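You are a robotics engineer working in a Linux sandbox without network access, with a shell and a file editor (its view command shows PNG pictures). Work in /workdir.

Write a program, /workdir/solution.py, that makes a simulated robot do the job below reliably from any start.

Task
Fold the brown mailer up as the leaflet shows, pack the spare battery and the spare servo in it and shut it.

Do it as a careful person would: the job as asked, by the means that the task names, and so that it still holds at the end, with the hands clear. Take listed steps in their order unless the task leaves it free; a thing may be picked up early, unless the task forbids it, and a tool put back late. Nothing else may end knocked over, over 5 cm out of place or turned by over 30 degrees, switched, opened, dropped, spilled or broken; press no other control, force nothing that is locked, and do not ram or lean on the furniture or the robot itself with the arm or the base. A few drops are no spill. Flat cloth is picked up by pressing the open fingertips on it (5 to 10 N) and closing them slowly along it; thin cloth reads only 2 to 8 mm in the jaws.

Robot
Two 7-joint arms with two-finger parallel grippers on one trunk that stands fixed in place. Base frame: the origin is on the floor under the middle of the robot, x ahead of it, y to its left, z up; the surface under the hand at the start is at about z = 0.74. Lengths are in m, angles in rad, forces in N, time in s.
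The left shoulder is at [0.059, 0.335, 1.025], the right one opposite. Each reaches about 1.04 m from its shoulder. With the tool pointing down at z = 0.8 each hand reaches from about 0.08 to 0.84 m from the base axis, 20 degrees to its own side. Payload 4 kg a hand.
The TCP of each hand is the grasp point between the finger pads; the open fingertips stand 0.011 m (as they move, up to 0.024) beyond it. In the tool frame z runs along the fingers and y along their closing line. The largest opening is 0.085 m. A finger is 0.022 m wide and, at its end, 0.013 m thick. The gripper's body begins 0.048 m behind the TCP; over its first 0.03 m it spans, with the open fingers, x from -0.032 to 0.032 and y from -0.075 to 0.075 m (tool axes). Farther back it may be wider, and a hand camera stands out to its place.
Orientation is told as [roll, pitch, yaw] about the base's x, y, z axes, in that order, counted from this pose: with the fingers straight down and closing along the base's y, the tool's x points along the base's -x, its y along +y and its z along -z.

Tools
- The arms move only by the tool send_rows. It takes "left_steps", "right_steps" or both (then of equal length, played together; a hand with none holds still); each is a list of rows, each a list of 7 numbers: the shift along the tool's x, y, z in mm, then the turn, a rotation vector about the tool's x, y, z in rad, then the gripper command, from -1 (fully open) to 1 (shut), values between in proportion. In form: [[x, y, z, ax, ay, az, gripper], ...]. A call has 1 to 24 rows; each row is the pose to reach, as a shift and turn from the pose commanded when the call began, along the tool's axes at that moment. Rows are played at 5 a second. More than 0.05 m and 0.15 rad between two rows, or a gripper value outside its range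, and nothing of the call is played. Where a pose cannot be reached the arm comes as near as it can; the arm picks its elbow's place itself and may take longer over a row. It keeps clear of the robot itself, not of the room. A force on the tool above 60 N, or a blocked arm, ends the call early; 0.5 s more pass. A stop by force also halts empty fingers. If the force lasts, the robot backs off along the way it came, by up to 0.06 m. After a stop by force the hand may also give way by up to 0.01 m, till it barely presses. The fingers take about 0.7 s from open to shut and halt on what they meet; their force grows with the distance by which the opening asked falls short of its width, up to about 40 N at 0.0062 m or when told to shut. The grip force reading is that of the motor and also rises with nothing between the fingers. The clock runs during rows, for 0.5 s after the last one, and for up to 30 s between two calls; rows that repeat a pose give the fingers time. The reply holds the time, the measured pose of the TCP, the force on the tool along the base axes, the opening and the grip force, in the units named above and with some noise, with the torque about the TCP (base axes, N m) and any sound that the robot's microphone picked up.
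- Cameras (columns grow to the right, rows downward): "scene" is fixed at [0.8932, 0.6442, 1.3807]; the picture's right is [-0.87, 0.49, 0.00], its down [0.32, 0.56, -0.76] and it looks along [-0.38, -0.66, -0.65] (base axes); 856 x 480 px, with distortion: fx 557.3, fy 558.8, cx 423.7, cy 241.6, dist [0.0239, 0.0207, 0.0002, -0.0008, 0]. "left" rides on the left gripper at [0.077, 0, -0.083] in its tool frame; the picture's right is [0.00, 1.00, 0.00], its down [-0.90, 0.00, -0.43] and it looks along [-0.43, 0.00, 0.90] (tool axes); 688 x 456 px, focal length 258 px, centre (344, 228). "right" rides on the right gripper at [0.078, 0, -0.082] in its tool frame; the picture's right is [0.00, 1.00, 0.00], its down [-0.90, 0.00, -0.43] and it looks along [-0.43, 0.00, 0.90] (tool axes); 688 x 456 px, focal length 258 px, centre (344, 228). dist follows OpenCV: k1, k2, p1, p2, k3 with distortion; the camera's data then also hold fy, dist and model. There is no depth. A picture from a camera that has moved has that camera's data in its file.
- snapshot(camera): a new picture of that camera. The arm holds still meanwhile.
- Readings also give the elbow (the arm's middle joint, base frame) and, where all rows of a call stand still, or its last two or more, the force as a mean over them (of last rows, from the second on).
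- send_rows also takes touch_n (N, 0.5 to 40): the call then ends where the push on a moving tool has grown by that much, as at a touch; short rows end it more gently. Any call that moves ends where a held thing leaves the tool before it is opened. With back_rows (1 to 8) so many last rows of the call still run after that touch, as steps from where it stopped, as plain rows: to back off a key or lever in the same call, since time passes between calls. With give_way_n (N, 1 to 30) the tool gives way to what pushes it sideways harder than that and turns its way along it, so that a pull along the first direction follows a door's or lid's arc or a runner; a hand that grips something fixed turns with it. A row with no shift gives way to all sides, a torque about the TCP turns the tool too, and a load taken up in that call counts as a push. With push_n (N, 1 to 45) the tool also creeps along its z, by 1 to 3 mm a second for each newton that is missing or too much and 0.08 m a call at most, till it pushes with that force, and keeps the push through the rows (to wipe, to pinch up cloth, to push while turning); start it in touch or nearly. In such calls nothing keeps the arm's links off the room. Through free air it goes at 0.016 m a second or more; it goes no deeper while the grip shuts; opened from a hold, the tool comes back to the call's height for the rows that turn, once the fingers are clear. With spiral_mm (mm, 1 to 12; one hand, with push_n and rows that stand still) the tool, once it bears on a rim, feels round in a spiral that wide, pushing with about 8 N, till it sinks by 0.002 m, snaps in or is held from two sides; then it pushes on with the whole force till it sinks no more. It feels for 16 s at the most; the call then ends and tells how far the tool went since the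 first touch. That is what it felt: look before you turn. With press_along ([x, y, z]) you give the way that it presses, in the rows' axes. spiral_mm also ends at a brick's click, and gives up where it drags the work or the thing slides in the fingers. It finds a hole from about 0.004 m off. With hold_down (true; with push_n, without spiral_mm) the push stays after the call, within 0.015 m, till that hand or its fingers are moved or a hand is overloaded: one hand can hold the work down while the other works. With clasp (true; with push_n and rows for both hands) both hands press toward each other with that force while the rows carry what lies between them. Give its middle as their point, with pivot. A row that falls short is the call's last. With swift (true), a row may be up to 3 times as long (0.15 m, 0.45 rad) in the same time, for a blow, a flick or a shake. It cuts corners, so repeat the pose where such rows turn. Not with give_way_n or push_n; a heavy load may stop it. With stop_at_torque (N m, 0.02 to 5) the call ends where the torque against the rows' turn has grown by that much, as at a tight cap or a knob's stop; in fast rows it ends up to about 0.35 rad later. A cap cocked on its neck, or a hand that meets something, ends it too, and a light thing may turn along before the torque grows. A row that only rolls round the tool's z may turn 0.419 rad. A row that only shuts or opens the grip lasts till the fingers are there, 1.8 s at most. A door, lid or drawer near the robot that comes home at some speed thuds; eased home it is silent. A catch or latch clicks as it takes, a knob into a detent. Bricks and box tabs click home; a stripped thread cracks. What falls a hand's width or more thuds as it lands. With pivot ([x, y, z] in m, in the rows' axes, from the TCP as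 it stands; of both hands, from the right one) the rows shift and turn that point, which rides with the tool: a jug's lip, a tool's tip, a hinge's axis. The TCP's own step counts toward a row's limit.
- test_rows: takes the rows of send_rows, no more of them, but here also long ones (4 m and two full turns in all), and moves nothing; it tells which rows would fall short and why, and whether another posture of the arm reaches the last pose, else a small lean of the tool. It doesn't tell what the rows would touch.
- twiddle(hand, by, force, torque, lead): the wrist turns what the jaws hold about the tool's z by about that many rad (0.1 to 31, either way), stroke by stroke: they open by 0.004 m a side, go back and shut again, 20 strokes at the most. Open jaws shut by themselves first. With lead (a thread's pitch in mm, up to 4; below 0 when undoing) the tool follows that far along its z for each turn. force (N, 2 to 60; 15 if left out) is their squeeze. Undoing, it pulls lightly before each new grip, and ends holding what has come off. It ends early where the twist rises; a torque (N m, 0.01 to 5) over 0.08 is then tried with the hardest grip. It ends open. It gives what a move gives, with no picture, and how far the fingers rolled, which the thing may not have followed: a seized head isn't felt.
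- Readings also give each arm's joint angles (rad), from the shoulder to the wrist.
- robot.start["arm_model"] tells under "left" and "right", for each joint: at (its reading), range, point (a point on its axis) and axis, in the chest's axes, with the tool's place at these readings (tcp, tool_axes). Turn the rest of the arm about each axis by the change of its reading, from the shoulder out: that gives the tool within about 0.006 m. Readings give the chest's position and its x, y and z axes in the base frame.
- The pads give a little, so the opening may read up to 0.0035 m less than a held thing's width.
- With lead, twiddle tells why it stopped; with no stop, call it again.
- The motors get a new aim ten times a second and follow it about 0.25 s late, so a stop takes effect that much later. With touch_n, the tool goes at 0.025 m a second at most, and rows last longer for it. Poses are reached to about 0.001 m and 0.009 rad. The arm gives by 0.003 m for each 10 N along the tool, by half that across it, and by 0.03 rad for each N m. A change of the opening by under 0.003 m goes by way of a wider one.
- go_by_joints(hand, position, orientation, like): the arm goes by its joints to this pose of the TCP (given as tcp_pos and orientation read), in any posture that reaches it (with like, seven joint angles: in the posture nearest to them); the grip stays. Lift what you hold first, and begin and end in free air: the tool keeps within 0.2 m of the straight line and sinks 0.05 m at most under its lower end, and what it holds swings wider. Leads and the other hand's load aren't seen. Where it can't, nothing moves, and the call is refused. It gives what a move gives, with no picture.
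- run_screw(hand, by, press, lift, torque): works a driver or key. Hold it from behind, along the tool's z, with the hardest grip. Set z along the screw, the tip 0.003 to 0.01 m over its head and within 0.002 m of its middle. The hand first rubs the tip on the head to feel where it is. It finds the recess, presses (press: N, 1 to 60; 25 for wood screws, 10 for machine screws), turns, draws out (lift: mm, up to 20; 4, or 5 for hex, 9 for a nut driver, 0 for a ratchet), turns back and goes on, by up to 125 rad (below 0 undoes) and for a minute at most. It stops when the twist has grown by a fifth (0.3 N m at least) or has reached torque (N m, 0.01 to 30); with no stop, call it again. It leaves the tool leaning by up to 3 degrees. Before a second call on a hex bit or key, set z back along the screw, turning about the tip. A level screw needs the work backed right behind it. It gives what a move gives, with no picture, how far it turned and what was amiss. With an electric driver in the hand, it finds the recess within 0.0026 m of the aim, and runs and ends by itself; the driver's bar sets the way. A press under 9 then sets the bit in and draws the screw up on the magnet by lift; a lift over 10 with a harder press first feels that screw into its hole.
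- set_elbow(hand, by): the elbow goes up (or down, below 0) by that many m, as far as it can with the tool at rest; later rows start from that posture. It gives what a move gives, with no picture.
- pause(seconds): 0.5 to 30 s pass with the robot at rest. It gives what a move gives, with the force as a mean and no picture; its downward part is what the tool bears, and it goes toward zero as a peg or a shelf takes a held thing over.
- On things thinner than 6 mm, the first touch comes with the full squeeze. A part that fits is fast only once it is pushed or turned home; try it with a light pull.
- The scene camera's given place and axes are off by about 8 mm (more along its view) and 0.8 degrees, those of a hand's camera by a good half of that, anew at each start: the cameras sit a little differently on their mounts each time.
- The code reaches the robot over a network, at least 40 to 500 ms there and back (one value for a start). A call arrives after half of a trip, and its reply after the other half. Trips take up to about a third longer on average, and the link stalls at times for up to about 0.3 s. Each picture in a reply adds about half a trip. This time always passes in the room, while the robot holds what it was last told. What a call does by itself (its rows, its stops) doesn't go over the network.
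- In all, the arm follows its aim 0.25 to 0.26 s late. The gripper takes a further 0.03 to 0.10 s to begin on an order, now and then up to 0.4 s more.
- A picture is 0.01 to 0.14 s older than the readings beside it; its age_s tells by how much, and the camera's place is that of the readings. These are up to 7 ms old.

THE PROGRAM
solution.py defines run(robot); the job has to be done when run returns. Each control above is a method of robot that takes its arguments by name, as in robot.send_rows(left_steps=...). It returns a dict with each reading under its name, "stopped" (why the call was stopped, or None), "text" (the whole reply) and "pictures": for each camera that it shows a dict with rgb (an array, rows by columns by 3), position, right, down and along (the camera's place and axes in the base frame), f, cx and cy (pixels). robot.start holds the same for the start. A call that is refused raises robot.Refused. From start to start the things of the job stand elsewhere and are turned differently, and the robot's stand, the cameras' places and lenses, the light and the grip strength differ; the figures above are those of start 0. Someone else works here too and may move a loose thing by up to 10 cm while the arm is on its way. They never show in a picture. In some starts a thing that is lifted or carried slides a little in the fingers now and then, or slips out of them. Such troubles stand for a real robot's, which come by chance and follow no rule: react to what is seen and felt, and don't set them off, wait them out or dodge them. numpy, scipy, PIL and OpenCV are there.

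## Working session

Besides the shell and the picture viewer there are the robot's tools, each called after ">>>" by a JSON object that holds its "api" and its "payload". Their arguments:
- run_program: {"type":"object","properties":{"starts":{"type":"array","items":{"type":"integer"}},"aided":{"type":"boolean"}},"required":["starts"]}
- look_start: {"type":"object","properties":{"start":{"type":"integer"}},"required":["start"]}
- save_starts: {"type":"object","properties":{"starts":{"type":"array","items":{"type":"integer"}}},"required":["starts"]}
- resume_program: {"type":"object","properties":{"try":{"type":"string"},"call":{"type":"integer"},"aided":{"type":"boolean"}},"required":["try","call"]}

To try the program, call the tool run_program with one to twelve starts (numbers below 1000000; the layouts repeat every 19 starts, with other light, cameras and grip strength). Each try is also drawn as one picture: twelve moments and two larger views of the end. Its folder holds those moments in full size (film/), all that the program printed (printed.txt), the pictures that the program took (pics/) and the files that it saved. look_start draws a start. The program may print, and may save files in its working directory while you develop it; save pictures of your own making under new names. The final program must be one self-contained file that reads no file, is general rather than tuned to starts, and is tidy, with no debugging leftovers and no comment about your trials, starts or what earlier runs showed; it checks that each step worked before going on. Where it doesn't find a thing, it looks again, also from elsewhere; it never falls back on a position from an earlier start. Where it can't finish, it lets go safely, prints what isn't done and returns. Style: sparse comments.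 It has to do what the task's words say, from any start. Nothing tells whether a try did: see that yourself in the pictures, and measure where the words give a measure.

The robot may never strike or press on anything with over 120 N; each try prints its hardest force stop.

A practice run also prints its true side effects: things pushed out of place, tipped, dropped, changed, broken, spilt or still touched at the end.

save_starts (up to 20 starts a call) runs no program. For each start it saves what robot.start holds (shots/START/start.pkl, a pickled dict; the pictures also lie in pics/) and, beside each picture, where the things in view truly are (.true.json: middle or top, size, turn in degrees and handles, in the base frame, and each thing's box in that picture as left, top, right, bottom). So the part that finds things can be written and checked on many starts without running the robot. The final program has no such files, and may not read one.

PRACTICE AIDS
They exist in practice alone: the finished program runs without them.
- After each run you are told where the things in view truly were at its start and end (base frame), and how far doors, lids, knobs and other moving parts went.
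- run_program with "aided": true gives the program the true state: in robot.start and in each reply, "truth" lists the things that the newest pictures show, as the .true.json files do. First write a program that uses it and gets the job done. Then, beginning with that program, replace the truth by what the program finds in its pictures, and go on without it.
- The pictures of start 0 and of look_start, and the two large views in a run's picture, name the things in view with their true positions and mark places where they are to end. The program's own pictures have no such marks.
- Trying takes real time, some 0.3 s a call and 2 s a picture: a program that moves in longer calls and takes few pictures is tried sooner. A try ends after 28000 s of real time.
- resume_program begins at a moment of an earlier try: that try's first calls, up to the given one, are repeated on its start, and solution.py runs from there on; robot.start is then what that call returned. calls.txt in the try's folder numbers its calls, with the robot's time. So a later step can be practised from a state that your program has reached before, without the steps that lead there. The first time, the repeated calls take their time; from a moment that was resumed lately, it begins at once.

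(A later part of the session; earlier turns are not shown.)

```bash
cd /workdir && cat b.sh && cat r.sh && ls && wc -l src/*.py solution.py && ls runs 2>/dev/null | tail -5
```

```text
#!/bin/bash
cd /workdir; F=""; for n in "$@"; do F="$F dev/$n.py"; done
python3 -c "
import sys
open('solution.py','w').write('\n\n\n'.join(open(f).read().strip('\n') for f in sys.argv[1:])+'\n')" src/*.py $F
python3 -m py_compile solution.py; python3 -m pyflakes solution.py 2>/dev/null; true
#!/bin/bash
# r.sh [-r RUN STAGE] ["python statements"]: build the dev program
cd /workdir; : > dev/opt.py
if [ "$1" = -r ]; then read n st < runs/$2/state$3.txt; echo "STATE = '$st'" >> dev/opt.py; echo "resume $2 call $n"; shift 3; fi
echo "$1" >> dev/opt.py; ./b.sh probe harness opt
__pycache__
b.sh
dev
mk.sh
pics
r.sh
runs
shots
solution.py
src
src_before_tidy
start0
tmp
   169 src/a_geometry.py
   180 src/b_arms.py
   116 src/c_blank.py
   241 src/d_sight.py
   120 src/e_table.py
   109 src/f_poses.py
   173 src/g_bench.py
   496 src/h_job.py
  1608 solution.py
  3212 total
067_start69
067_start70
067_start73
067_start75
068_start50
```

```bash
cd /workdir && sed -n 1,520p solution.py
```

```text
"""Folds the brown mailer, packs the battery and the servo in it and shuts it.

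Lengths are in mm and angles in degrees. The mailer's frame has its origin under the middle
of its floor, x to the right and y toward the lid. A side is +1 for right and -1 for left,
for the hands as for the flaps. A pose is (TCP position, tool axes, finger gap).
"""
import collections
import itertools
import re

import cv2
import numpy as np
from scipy.spatial.transform import Rotation

X, Y, Z = np.eye(3)
RIGHT, LEFT = SIDES = 1, -1
NAME = {RIGHT: 'right', LEFT: 'left'}
DOWN = np.diag([-1., 1., -1.])
TIP = np.array([(i * x, j * y, z) for x, y, z in ((11, 6.5, 0), (7.5, 13, -6)) for i in SIDES for j in SIDES])


class Failed(Exception):
    pass


def check(condition, trouble):
    if not condition:
        raise Failed(trouble)


def V(*a):
    return np.array(a, float)


def cosd(a):
    return np.cos(np.radians(a))


def sind(a):
    return np.sin(np.radians(a))


def wrap(a):
    return (a + 180) % 360 - 180


def norm(v):
    return float(np.linalg.norm(v))


def lengths(vectors):
    return np.linalg.norm(vectors, axis=-1)


def unit(v):
    return np.asarray(v, float) / norm(v)


def bearing(v):
    return np.degrees(np.arctan2(v[1], v[0]))


def rotvec(v):
    return cv2.Rodrigues(np.asarray(v, float))[0]


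def rot(axis, a):
    return rotvec(unit(axis) * np.radians(a))


def turn_of(R):
    return Rotation.from_matrix(R).as_rotvec()


def sweep(a, b, step):
    return list(np.linspace(a, b, int(np.ceil(abs(b - a) / step)) + 1))


def keyed(keys, step):
    """Keyframes filled in so that their first three numbers change by small steps."""
    keys = np.array(keys, float)
    out = [keys[0]]
    for a, b in zip(keys, keys[1:]):
        n = int(max(1, np.ceil(np.abs(b - a)[:3].sum() / step)))
        out += [a + (b - a) * k / n for k in range(1, n + 1)]
    return out


class Frame:
    """A place on the table and a turn about the upright."""

    def __init__(self, x, y, yaw, z):
        self.origin, self.yaw, self.R = V(x, y, z), yaw, rot(Z, yaw)

    def to_base(self, p):
        return self.origin + np.asarray(p, float) @ self.R.T

    def from_base(self, p):
        return (p - self.origin) @ self.R

    def pose(self, pose):
        return self.to_base(pose[0]), self.R @ pose[1], pose[2]

    def moved(self, dx, dy, dyaw=0, dz=0):
        return Frame(self.origin[0] + dx, self.origin[1] + dy, self.yaw + dyaw, self.origin[2] + dz)

    def apart(self, other):
        """How far a point 120 mm from the middle may be from its place in the other frame."""
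        return norm(self.origin - other.origin) + 2.1 * abs(wrap(self.yaw - other.yaw))


def hand(heading, lean_x=0, lean_y=0, side=RIGHT):
    """Tool axes with the camera's side at this heading and the wrist leaning toward +x, +y; mirrored for LEFT."""
    if side == LEFT:
        heading, lean_x = 180 - heading, -lean_x
    return rotvec(np.radians([-lean_y, lean_x, 0])) @ rot(Z, heading - 180) @ DOWN


def heading_and_lean(R):
    axis = np.cross(Z, -R[:, 2])
    lean = axis * np.arctan2(norm(axis), -R[2, 2]) / max(norm(axis), 1e-9)
    return bearing(rotvec(-lean) @ R[:, 0]), lean


def tip_length(gap):
    return float(np.interp(gap, [0, 10, 20, 40, 60, 85], [24, 24.3, 24.1, 22.5, 19, 11]))


def put(tip, R, gap=0, at=(0, 0)):
    """The pose that brings the point `at` of the fingertips' plane to `tip`."""
    return np.array(tip, float) - R @ V(at[0], at[1], tip_length(gap)), R, gap


def shifted(pose, *by):
    return pose[0] + V(*by), pose[1], pose[2]


def withdrawn(pose, by):
    return shifted(pose, *-by * pose[1][:, 2])


def opened(pose, gap):
    return pose[0], pose[1], gap


def hand_boxes(gap):
    """The hand's bulk: the corners of boxes in tool axes."""
    t, g = tip_length(gap), gap / 2
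    finger = [(11, g, g + 6.5, t - 37.5, t), (7.5, g + 6.5, g + 13, t - 39, t - 6),
              (13.5, g + 1, g + 31, t - 58, t - 39), (19.5, max(2, g - 12), g + 16, -60, t - 45),
              (19.5, 42, 75, -98, -36)]
    boxes = [((-x, s * y0, z0), (x, s * y1, z1)) for s in SIDES for x, y0, y1, z0, z1 in finger]
    boxes += [((-32, -42, -100), (32, 42, -48)), ((-44, -44, -330), (44, 44, -100)),
              ((36, -15, -128), (101, 15, -82)), ((36, -46, -195), (88, 46, -150))]
    return np.array([list(itertools.product(*zip(*box))) for box in boxes], float)


def hand_points(pose):
    p, R, gap = pose
    boxes, shares = hand_boxes(gap), np.array(list(itertools.product(np.linspace(0, 1, 4), repeat=3)))
    return (boxes[:, :1] + shares * (boxes[:, -1:] - boxes[:, :1])).reshape(-1, 3) @ R.T + p


def clearance(pose, points):
    """How far the points keep from the hand; below 0 if some are inside it."""
    boxes, local = hand_boxes(pose[2]), ((points - pose[0]) @ pose[1])[:, None]
    return np.maximum(boxes.min(1) - local, local - boxes.max(1)).max(2).min(initial=100)


class Arms:
    """Moves the hands through poses given in the base frame."""
    WRIST = 311
    EASY_POSTURE = [-.2, .4, -.5, 1.4, .2, 1.4, -.3]

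    def __init__(self, robot):
        self.robot, self.reply, self.heard = robot, robot.start, ''
        chest, models = V(*robot.start['chest position']), robot.start['arm_model']
        self.shoulder = {s: (chest + models[NAME[s]]['point'][1]) * 1000 for s in SIDES}
        self.aim = {s: self.pose(s) for s in SIDES}

    def call(self, tool, **arguments):
        reply = getattr(self.robot, tool)(**arguments)
        self.heard += ''.join(re.findall(r'^heard.*', reply['text'], re.M))
        if tool != 'snapshot':
            self.reply = reply
        return reply

    def read(self, s, what):
        return np.array(self.reply[NAME[s] + '_' + what], float)

    def force(self, s):
        return self.read(s, 'ft_force')

    def gap(self, s):
        return float(self.read(s, 'finger_gap')) * 1000

    def pose(self, s):
        R = Rotation.from_euler('xyz', self.read(s, 'orientation')).as_matrix() @ DOWN
        return self.read(s, 'tcp_pos') * 1000, R, min(85, self.gap(s))

    def tip(self, s):
        p, R, gap = self.pose(s)
        return p + R[:, 2] * tip_length(gap)

    def sync(self, s):
        self.aim[s] = opened(self.pose(s), self.aim[s][2])

    def wait(self, seconds):
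        self.call('pause', seconds=seconds)

    def to_wrist(self, s, p, R):
        return p - self.WRIST * R[:, 2] - self.shoulder[s]

    def stretch(self, s, p, R=DOWN):
        return lengths(self.to_wrist(s, p, R))

    def twist(self, s, pose):
        """The hand's heading, counted from the way that its arm points: about the angle of its last joint."""
        return wrap(s * (heading_and_lean(pose[1])[0] - bearing(self.to_wrist(s, *pose[:2]))) - 20) + 20

    def rest(self, s):
        return V(430, -s * 270, 1050), hand(0), 85

    def flipped(self, s):
        return abs(self.read(s, 'joint angles')[[0, 2, 4]]).max() > 2.1

    def unwind(self, s):
        """Rises and goes to the rest pose by the joints, in a posture that is far from their ends."""
        p, R, _ = self.rest(s)
        self.play({s: [shifted(self.aim[s], 0, 0, max(0, p[2] - 30 - self.aim[s][0][2]))]}, 40)
        orientation = Rotation.from_matrix(R @ DOWN).as_euler('xyz').tolist()
        self.call('go_by_joints', hand=NAME[s], position=(p / 1000).tolist(), orientation=orientation,
                  like=self.EASY_POSTURE)
        self.sync(s)

    def raise_elbow(self, s):
        """Brings back an elbow that has drifted far to either side."""
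        axis = unit(self.to_wrist(s, *self.aim[s][:2]))
        up, arm = unit(Z - axis * axis[2]), self.read(s, 'elbow') * 1000 - self.shoulder[s]
        high, out = arm @ up, arm @ np.cross(axis, up) * s
        swivel = bearing((high, out))
        if not -25 < swivel < 50:
            by = (np.hypot(out, high) * cosd(np.clip(swivel, 0, 25)) - high) * up[2]
            self.call('set_elbow', hand=NAME[s], by=float(by) / 1000)

    def fill(self, paths, step):
        """Rows for the hands in step with each other; a shorter path waits at its end."""
        rows, last = {s: [] for s in paths}, {s: self.aim[s] for s in paths}
        for i in range(max(map(len, paths.values()))):
            goal = {s: path[min(i, len(path) - 1)] for s, path in paths.items()}
            turn = {s: turn_of(last[s][1].T @ goal[s][1]) for s in paths}
            n = int(max(max(norm(goal[s][0] - last[s][0]) / step, norm(turn[s]) / .14) for s in paths)) + 1
            for s, k in itertools.product(paths, np.arange(1, n + 1) / n):
                (p0, R0, g0), (p1, _, g1) = last[s], goal[s]
                rows[s].append((p0 + (p1 - p0) * k, R0 @ rotvec(turn[s] * k), g0 + (g1 - g0) * k))
            last = goal
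        return rows

    def row(self, s, pose):
        (p0, R0, _), (p, R, gap) = self.aim[s], pose
        return V(*R0.T @ (p - p0), *turn_of(R0.T @ R), np.clip(1 - gap / 42.5, -1, 1)).tolist()

    def play(self, paths, step=25, **options):
        """Runs the hands through their poses; returns why it ended early, if it did."""
        rows = self.fill(paths, step)
        while any(rows.values()):
            batch = {s: path[:24] for s, path in rows.items()}
            steps = {NAME[s] + '_steps': [self.row(s, pose) for pose in path] for s, path in batch.items()}
            self.call('send_rows', **steps, **options)
            text, stopped = self.reply['text'], self.reply['stopped']
            self.aim.update({s: path[-1] for s, path in batch.items()})
            stopped = stopped or next((why for why in ('out of reach', 'as much as was asked') if why in text), None)
            if stopped or 'push_n' in options:
                for s in rows:
                    self.sync(s)
            if stopped and ('held thing left' not in stopped or options):
                return stopped
            if stopped:
                done = max(1, int(re.search(r'row (\d+)', stopped).group(1)) - 1)
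                rest = {s: path[done:] or path[-1:] for s, path in rows.items()}
                rows = self.fill(rest, 48)
            else:
                rows = {s: path[24:] for s, path in rows.items()}
        return None

    def glide(self, s, goal, top):
        """Up to `top`, across while turning the way that the last joint allows, and down to the goal."""
        (p0, R0, g0), (p1, R1, g1) = self.aim[s], goal
        (a0, lean0), (a1, lean1) = heading_and_lean(R0), heading_and_lean(R1)
        twist, q = self.twist(s, self.aim[s]), np.degrees(self.read(s, 'joint angles'))
        if abs(q[4]) < 90:
            twist += 360 * round((q[6] + q[4] * cosd(q[5]) - twist) / 360)
        turn = wrap(a1 - a0) + 360 * round((s * (self.twist(s, goal) - twist) - wrap(a1 - a0)) / 360)
        lowest, highest = max(top, min(p0[2], p1[2])), max(top, p0[2], p1[2])
        n = int(max(norm((p1 - p0)[:2]) / 42, (abs(np.radians(turn)) + norm(lean1 - lean0)) / .135)) + 1
        across = []
        for k in np.linspace(0, 1, n + 1):
            p = V(*(p0 + (p1 - p0) * k)[:2], highest)
            R = rotvec(lean0 + (lean1 - lean0) * k) @ hand(a0 + turn * k)
            while self.stretch(s, p, R) > 700 and p[2] > lowest + 5:
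                p[2] -= 5
            across.append((p, R, g0 + (g1 - g0) * k))
        return ([(V(*p0[:2], z), R0, g0) for z in sweep(p0[2], across[0][0][2], 42)[1:]] + across[1:]
                + [(V(*p1[:2], z), R1, g1) for z in sweep(across[-1][0][2], p1[2], 35)[1:]])

    def room(self, plan):
        """How near the hands come to each other, up to a safe distance, if these paths are played in turn."""
        poses, least = dict(self.aim), 40
        for paths in plan:
            for k in range(max(map(len, paths.values()))):
                poses.update({s: path[min(k, len(path) - 1)] for s, path in paths.items()})
                least = min(least, clearance(poses[RIGHT], hand_points(poses[LEFT])))
        return least

    def reach(self, goals, top=0, again=True):
        """Moves through free air: both hands at once, or one after the other if that keeps them farther apart."""
        paths = {s: self.glide(s, goal, top) for s, goal in goals.items()}
        plans = [[paths]] + [[{s: paths[s]}, {-s: paths[-s]}] for s in paths if -s in paths]
        for paths in max(plans, key=self.room):
            stopped = self.play(paths, 48)
            if stopped == 'out of reach' and again:
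                for s in [s for s in paths if f'{NAME[s]} hand out of reach' in self.reply['text']]:
                    self.unwind(s)
                return self.reach(goals, top, False)
            check(not stopped, f'a hand did not get to its place ({stopped})')
        for s in goals:
            self.raise_elbow(s)

    def bear(self, s, force, shift=None):
        """Pushes straight down and keeps that push while the other hand works."""
        path = [self.aim[s]] * 8 if shift is None else [shifted(self.aim[s], *shift * k) for k in (.5, 1, 1, 1)]
        self.play({s: path}, push_n=force, hold_down=True, press_along=(-Z @ self.aim[s][1]).tolist())

    def lift(self, *sides, by=60, gap=None):
        """Takes the load off, opens if asked to, and rises."""
        paths = {}
        for s in sides:
            load = self.force(s) * (norm(self.force(s)) > 3)
            free = shifted(self.aim[s], *load * V(.8, .8, .4))
            paths[s] = [shifted(self.aim[s], *load * V(.4, .4, .2)), free, free]
            if gap is not None:
                free = opened(free, gap)
                paths[s] += [free, free]
            paths[s] += [shifted(free, 0, 0, z) for z in (4, 12, by)]
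        self.play(paths)
        for s in sides:
            self.sync(s)


def arc(x, y, radius, a, b):
    return [(x + radius * cosd(k), y + radius * sind(k)) for k in np.linspace(a, b, 5)]


def turned(rotations, vectors):
    return np.einsum('nij,nj->ni', rotations, vectors)


def cut_panels():
    """name: (parent, point on the crease, its direction, outline) in the flat blank."""
    def both(half):
        return half + [(-x, y) for x, y in half[::-1]]

    panels = {'floor': (None, (0, 0), (1, 0), both([(78.3, -46.5), (78.3, 46.5)])),
              'front': ('floor', (0, -46.5), (-1, 0), both(arc(0, -98.5, 10, 90, 0) + [(75, -98.5), (75, -46.5)])),
              'back': ('floor', (0, 46.5), (1, 0), both([(75, 46.5), (75, 99.6)])),
              'lid': ('back', (0, 99.6), (1, 0), both([(67.3, 99.6), (67.3, 189.1)])),
              'tuck': ('lid', (0, 189.1), (1, 0), both([(62, 189.1)] + arc(40, 213.5, 22, 0, 90)))}
    ear = [(75, 49), (113, 49), (117, 53), (117, 81.5), (92, 96.5), (75, 97.5)]
    paired = {'front ear': ('front', 75, [(x, -y) for x, y in ear[::-1]]),
              'back ear': ('back', 75, ear),
              'outer': ('floor', 78.3, [(78.3, -48), (131.3, -48), (131.3, 48), (78.3, 48)]),
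              'top': ('outer', 131.3, [(131.3, -44), (138.2, -44), (138.2, 44), (131.3, 44)]),
              'inner': ('top', 138.2, [(138.2, -44), (189, -41), (189, -9), (191.5, -8), (191.5, 8), (189, 9),
                                       (189, 41), (138.2, 44)]),
              'wing': ('lid', 67.3, [(67.3, 102), (76, 104), (85, 109), (94, 117), (102, 127), (111.3, 143),
                                     (111.3, 167), (67.3, 182)])}
    for s, (name, (parent, x, outline)) in itertools.product(SIDES, paired.items()):
        panels[name, s] = ((parent, s) if parent in paired else parent, (s * x, 0), (0, -s),
                           [(s * a, b) for a, b in outline[::s]])
    return panels


class Blank:
    """The card as panels 3 mm thick, hinged at half their thickness."""
    PANELS = cut_panels()
    NAMES = list(PANELS)

    def __init__(self):
        self.label = np.full((1000, 1000), -1, 'i2')
        self.moves = np.eye(len(self.NAMES), dtype=bool)
        self.parent, rim = [], []
        for k, (parent, _, _, outline) in enumerate(self.PANELS.values()):
            self.parent.append(self.NAMES.index(parent) if parent else 0)
            self.moves[k] |= self.moves[self.parent[k]]
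            corners = np.array(outline)
            cv2.fillPoly(self.label, [np.round(corners * 2 + 500).astype('i4')], k)
            for a, b in zip(corners, np.roll(corners, -1, 0)):
                n = int(norm(b - a) / 5 + .3)
                rim += [(*(a + (b - a) * (i + .5) / n), 1.5, *unit(b - a), 0, k) for i in range(n)]
        rim = np.array(rim)
        self.points, self.along, self.owner = rim[:, :3], rim[:, 3:6], rim[:, 6].astype(int)
        self.outward = np.cross(self.along, Z)
        self.pivots = np.array([(*p[1], 1.5) for p in self.PANELS.values()])
        self.axes = np.array([(*p[2], 0.) for p in self.PANELS.values()])

    def fold(self, angles):
        """Each panel's rotation and shift from its place in the flat blank."""
        R, t = [np.eye(3)], [np.zeros(3)]
        for k, name in enumerate(self.NAMES[1:], 1):
            up = self.parent[k]
            R.append(R[up] @ rotvec(self.axes[k] * np.radians(angles.get(name, 0))))
            t.append(R[up] @ self.pivots[k] + t[up] - R[k] @ self.pivots[k])
        return np.array(R), np.array(t)

    def beyond(self, creases):
        """Which panels turn with any of these creases."""
        return self.moves[:, [self.NAMES.index(name) for name in creases]].any(1)

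    def first_hit(self, R, t, eye, points):
        """Where the rays from the eye through the points meet card, as a share of the way to the points."""
        e = np.einsum('kj,kji->ki', eye - t, R)[:, None]
        d = (points - eye) @ R
        share = (1.5 - e[..., 2]) / np.where(abs(d[..., 2]) < 1e-6, 1e-6, d[..., 2])
        spots = e[..., :2] + share[..., None] * d[..., :2]
        u, v = np.clip(spots * 2 + 500.5, 0, 999).astype(int).transpose(2, 0, 1)
        hit = (self.label[v, u] == np.arange(len(R))[:, None]) & (share > 0)
        return np.where(hit, share, np.inf).min(0)

    def edges(self, angles, eye, panels=None):
        """Panel edges in sight of the eye: points, outward directions, panels and whether no card is behind."""
        R, t = self.fold(angles)
        pick = slice(None) if panels is None else panels[self.owner]
        owner = self.owner[pick]
        middle, along, outward = (turned(R[owner], v[pick]) for v in (self.points, self.along, self.outward))
        middle, normal = middle + t[owner], R[owner][:, :, 2]
        ray = middle - eye
        distance = lengths(ray)
        across = np.cross(ray, along)
        length = lengths(across)
        across *= (np.sign((across * outward).sum(1)) / (length + 1e-9))[:, None]
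        near, outer = -np.sign((ray * normal).sum(1)), np.sign((across * normal).sum(1))
        points = middle + normal * (.75 * (near + outer))[:, None]
        seen = (self.first_hit(R, t, eye, points) > 1 - 4 / distance) & (length > .3 * distance)
        beside = [points + across * (1.5 + distance * k)[:, None] for k in (.008, .02)]
        beyond = np.min([self.first_hit(R, t, eye, spots) for spots in beside], 0)
        seen &= beyond > 1 + 4 / distance
        return points[seen], across[seen], owner[seen], np.isinf(beyond[seen])

    def levers(self, angles, points, owner, creases):
        """How the points move for a degree at each of these creases."""
        R, t = self.fold(angles)
        return [np.radians(np.cross(R[k] @ self.axes[k], points - R[k] @ self.pivots[k] - t[k]))
                * self.moves[owner, k][:, None] for k in creases]

    def filling(self, angles, step=4):
        """Points all over the card."""
        R, t = self.fold(angles)
        v, u = np.array(np.nonzero(self.label[::2 * step, ::2 * step] >= 0)) * 2 * step
        owner, points = self.label[v, u], np.c_[u / 2 - 250, v / 2 - 250, np.full(len(u), 1.5)]
        return turned(R[owner], points) + t[owner]


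BLANK = Blank()


CELL = 4

# A face that an item may show: its coloured boxes and its label as (x0, y0, x1, y1) about the grip, and its middle.
Face = collections.namedtuple('Face', 'boxes label offset')
Item = collections.namedtuple('Item', 'channel width faces')
ITEMS = {'battery': Item(1, 30, [Face([(-15, -26, 15, 26)], (-7, -21, 7, 21), 0),
                                 Face([(-8, -26, 8, 26)], (0, 0, 0, 0), 0)]),
         'servo': Item(2, 33, [Face([(-16.5, -9.5, 16.5, 21.5), (-22.5, 14.5, 22.5, 18), (-8, 21, 8, 26)],
                                    (-14, -10, 14, 11), 8),
                               Face([(-8.5, -17, 8.5, 17)], (0, 0, 0, 0), 0)])}


def sample(image, uv):
    uv = np.asarray(uv, 'f4')
    return cv2.remap(image, uv[..., 0], uv[..., 1], cv2.INTER_LINEAR, borderMode=cv2.BORDER_REPLICATE)


def blur(image, sigma):
    return cv2.GaussianBlur(image, (0, 0), sigma)


def warmth(rgb):
    return np.log((rgb[..., 0] + 5) / (rgb[..., 2] + 5))


class View:
    """A hand camera's picture. `mount` is that camera's shared correction: shift and turn in its own axes."""

    def __init__(self, picture, side, mount, hands):
        self.rgb = np.asarray(picture['rgb'], 'f4')
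        self.side, self.mount = side, mount
        self.f, self.centre = picture['f'], V(picture['cx'], picture['cy']) - .5
        axes = np.array([picture[k] for k in ('right', 'down', 'along')]).T
        self.given = V(*picture['position']) * 1000, rotvec(turn_of(axes))
        self.update()
        covered = np.zeros(self.rgb.shape[:2], 'u1')
        for p, R, gap in hands:
            for box in hand_boxes(gap) @ R.T + p:
                uv, depth = self.project(np.linspace(box[::2], box[1::2], 9).reshape(-1, 3))
                if (depth > 12).sum() > 2:
                    cv2.fillConvexPoly(covered, cv2.convexHull(np.round(uv[depth > 12]).astype('i4')), 1)
        covered[[0, -1]], covered[:, [0, -1]] = 1, 1
        self.room = cv2.distanceTransform(1 - covered, cv2.DIST_L2, 3)

    def update(self):
        p, R = self.given
        self.eye, self.axes = p + R @ self.mount[:3], R @ rotvec(np.radians(self.mount[3:]))

    def project(self, points):
        q = (points - self.eye) @ self.axes
        return self.centre + self.f * q[..., :2] / np.maximum(q[..., 2:], 1), q[..., 2]

    def from_above(self, grid):
        """The picture's colours at these points of the room, and where it shows them."""
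        uv, depth = self.project(grid)
```

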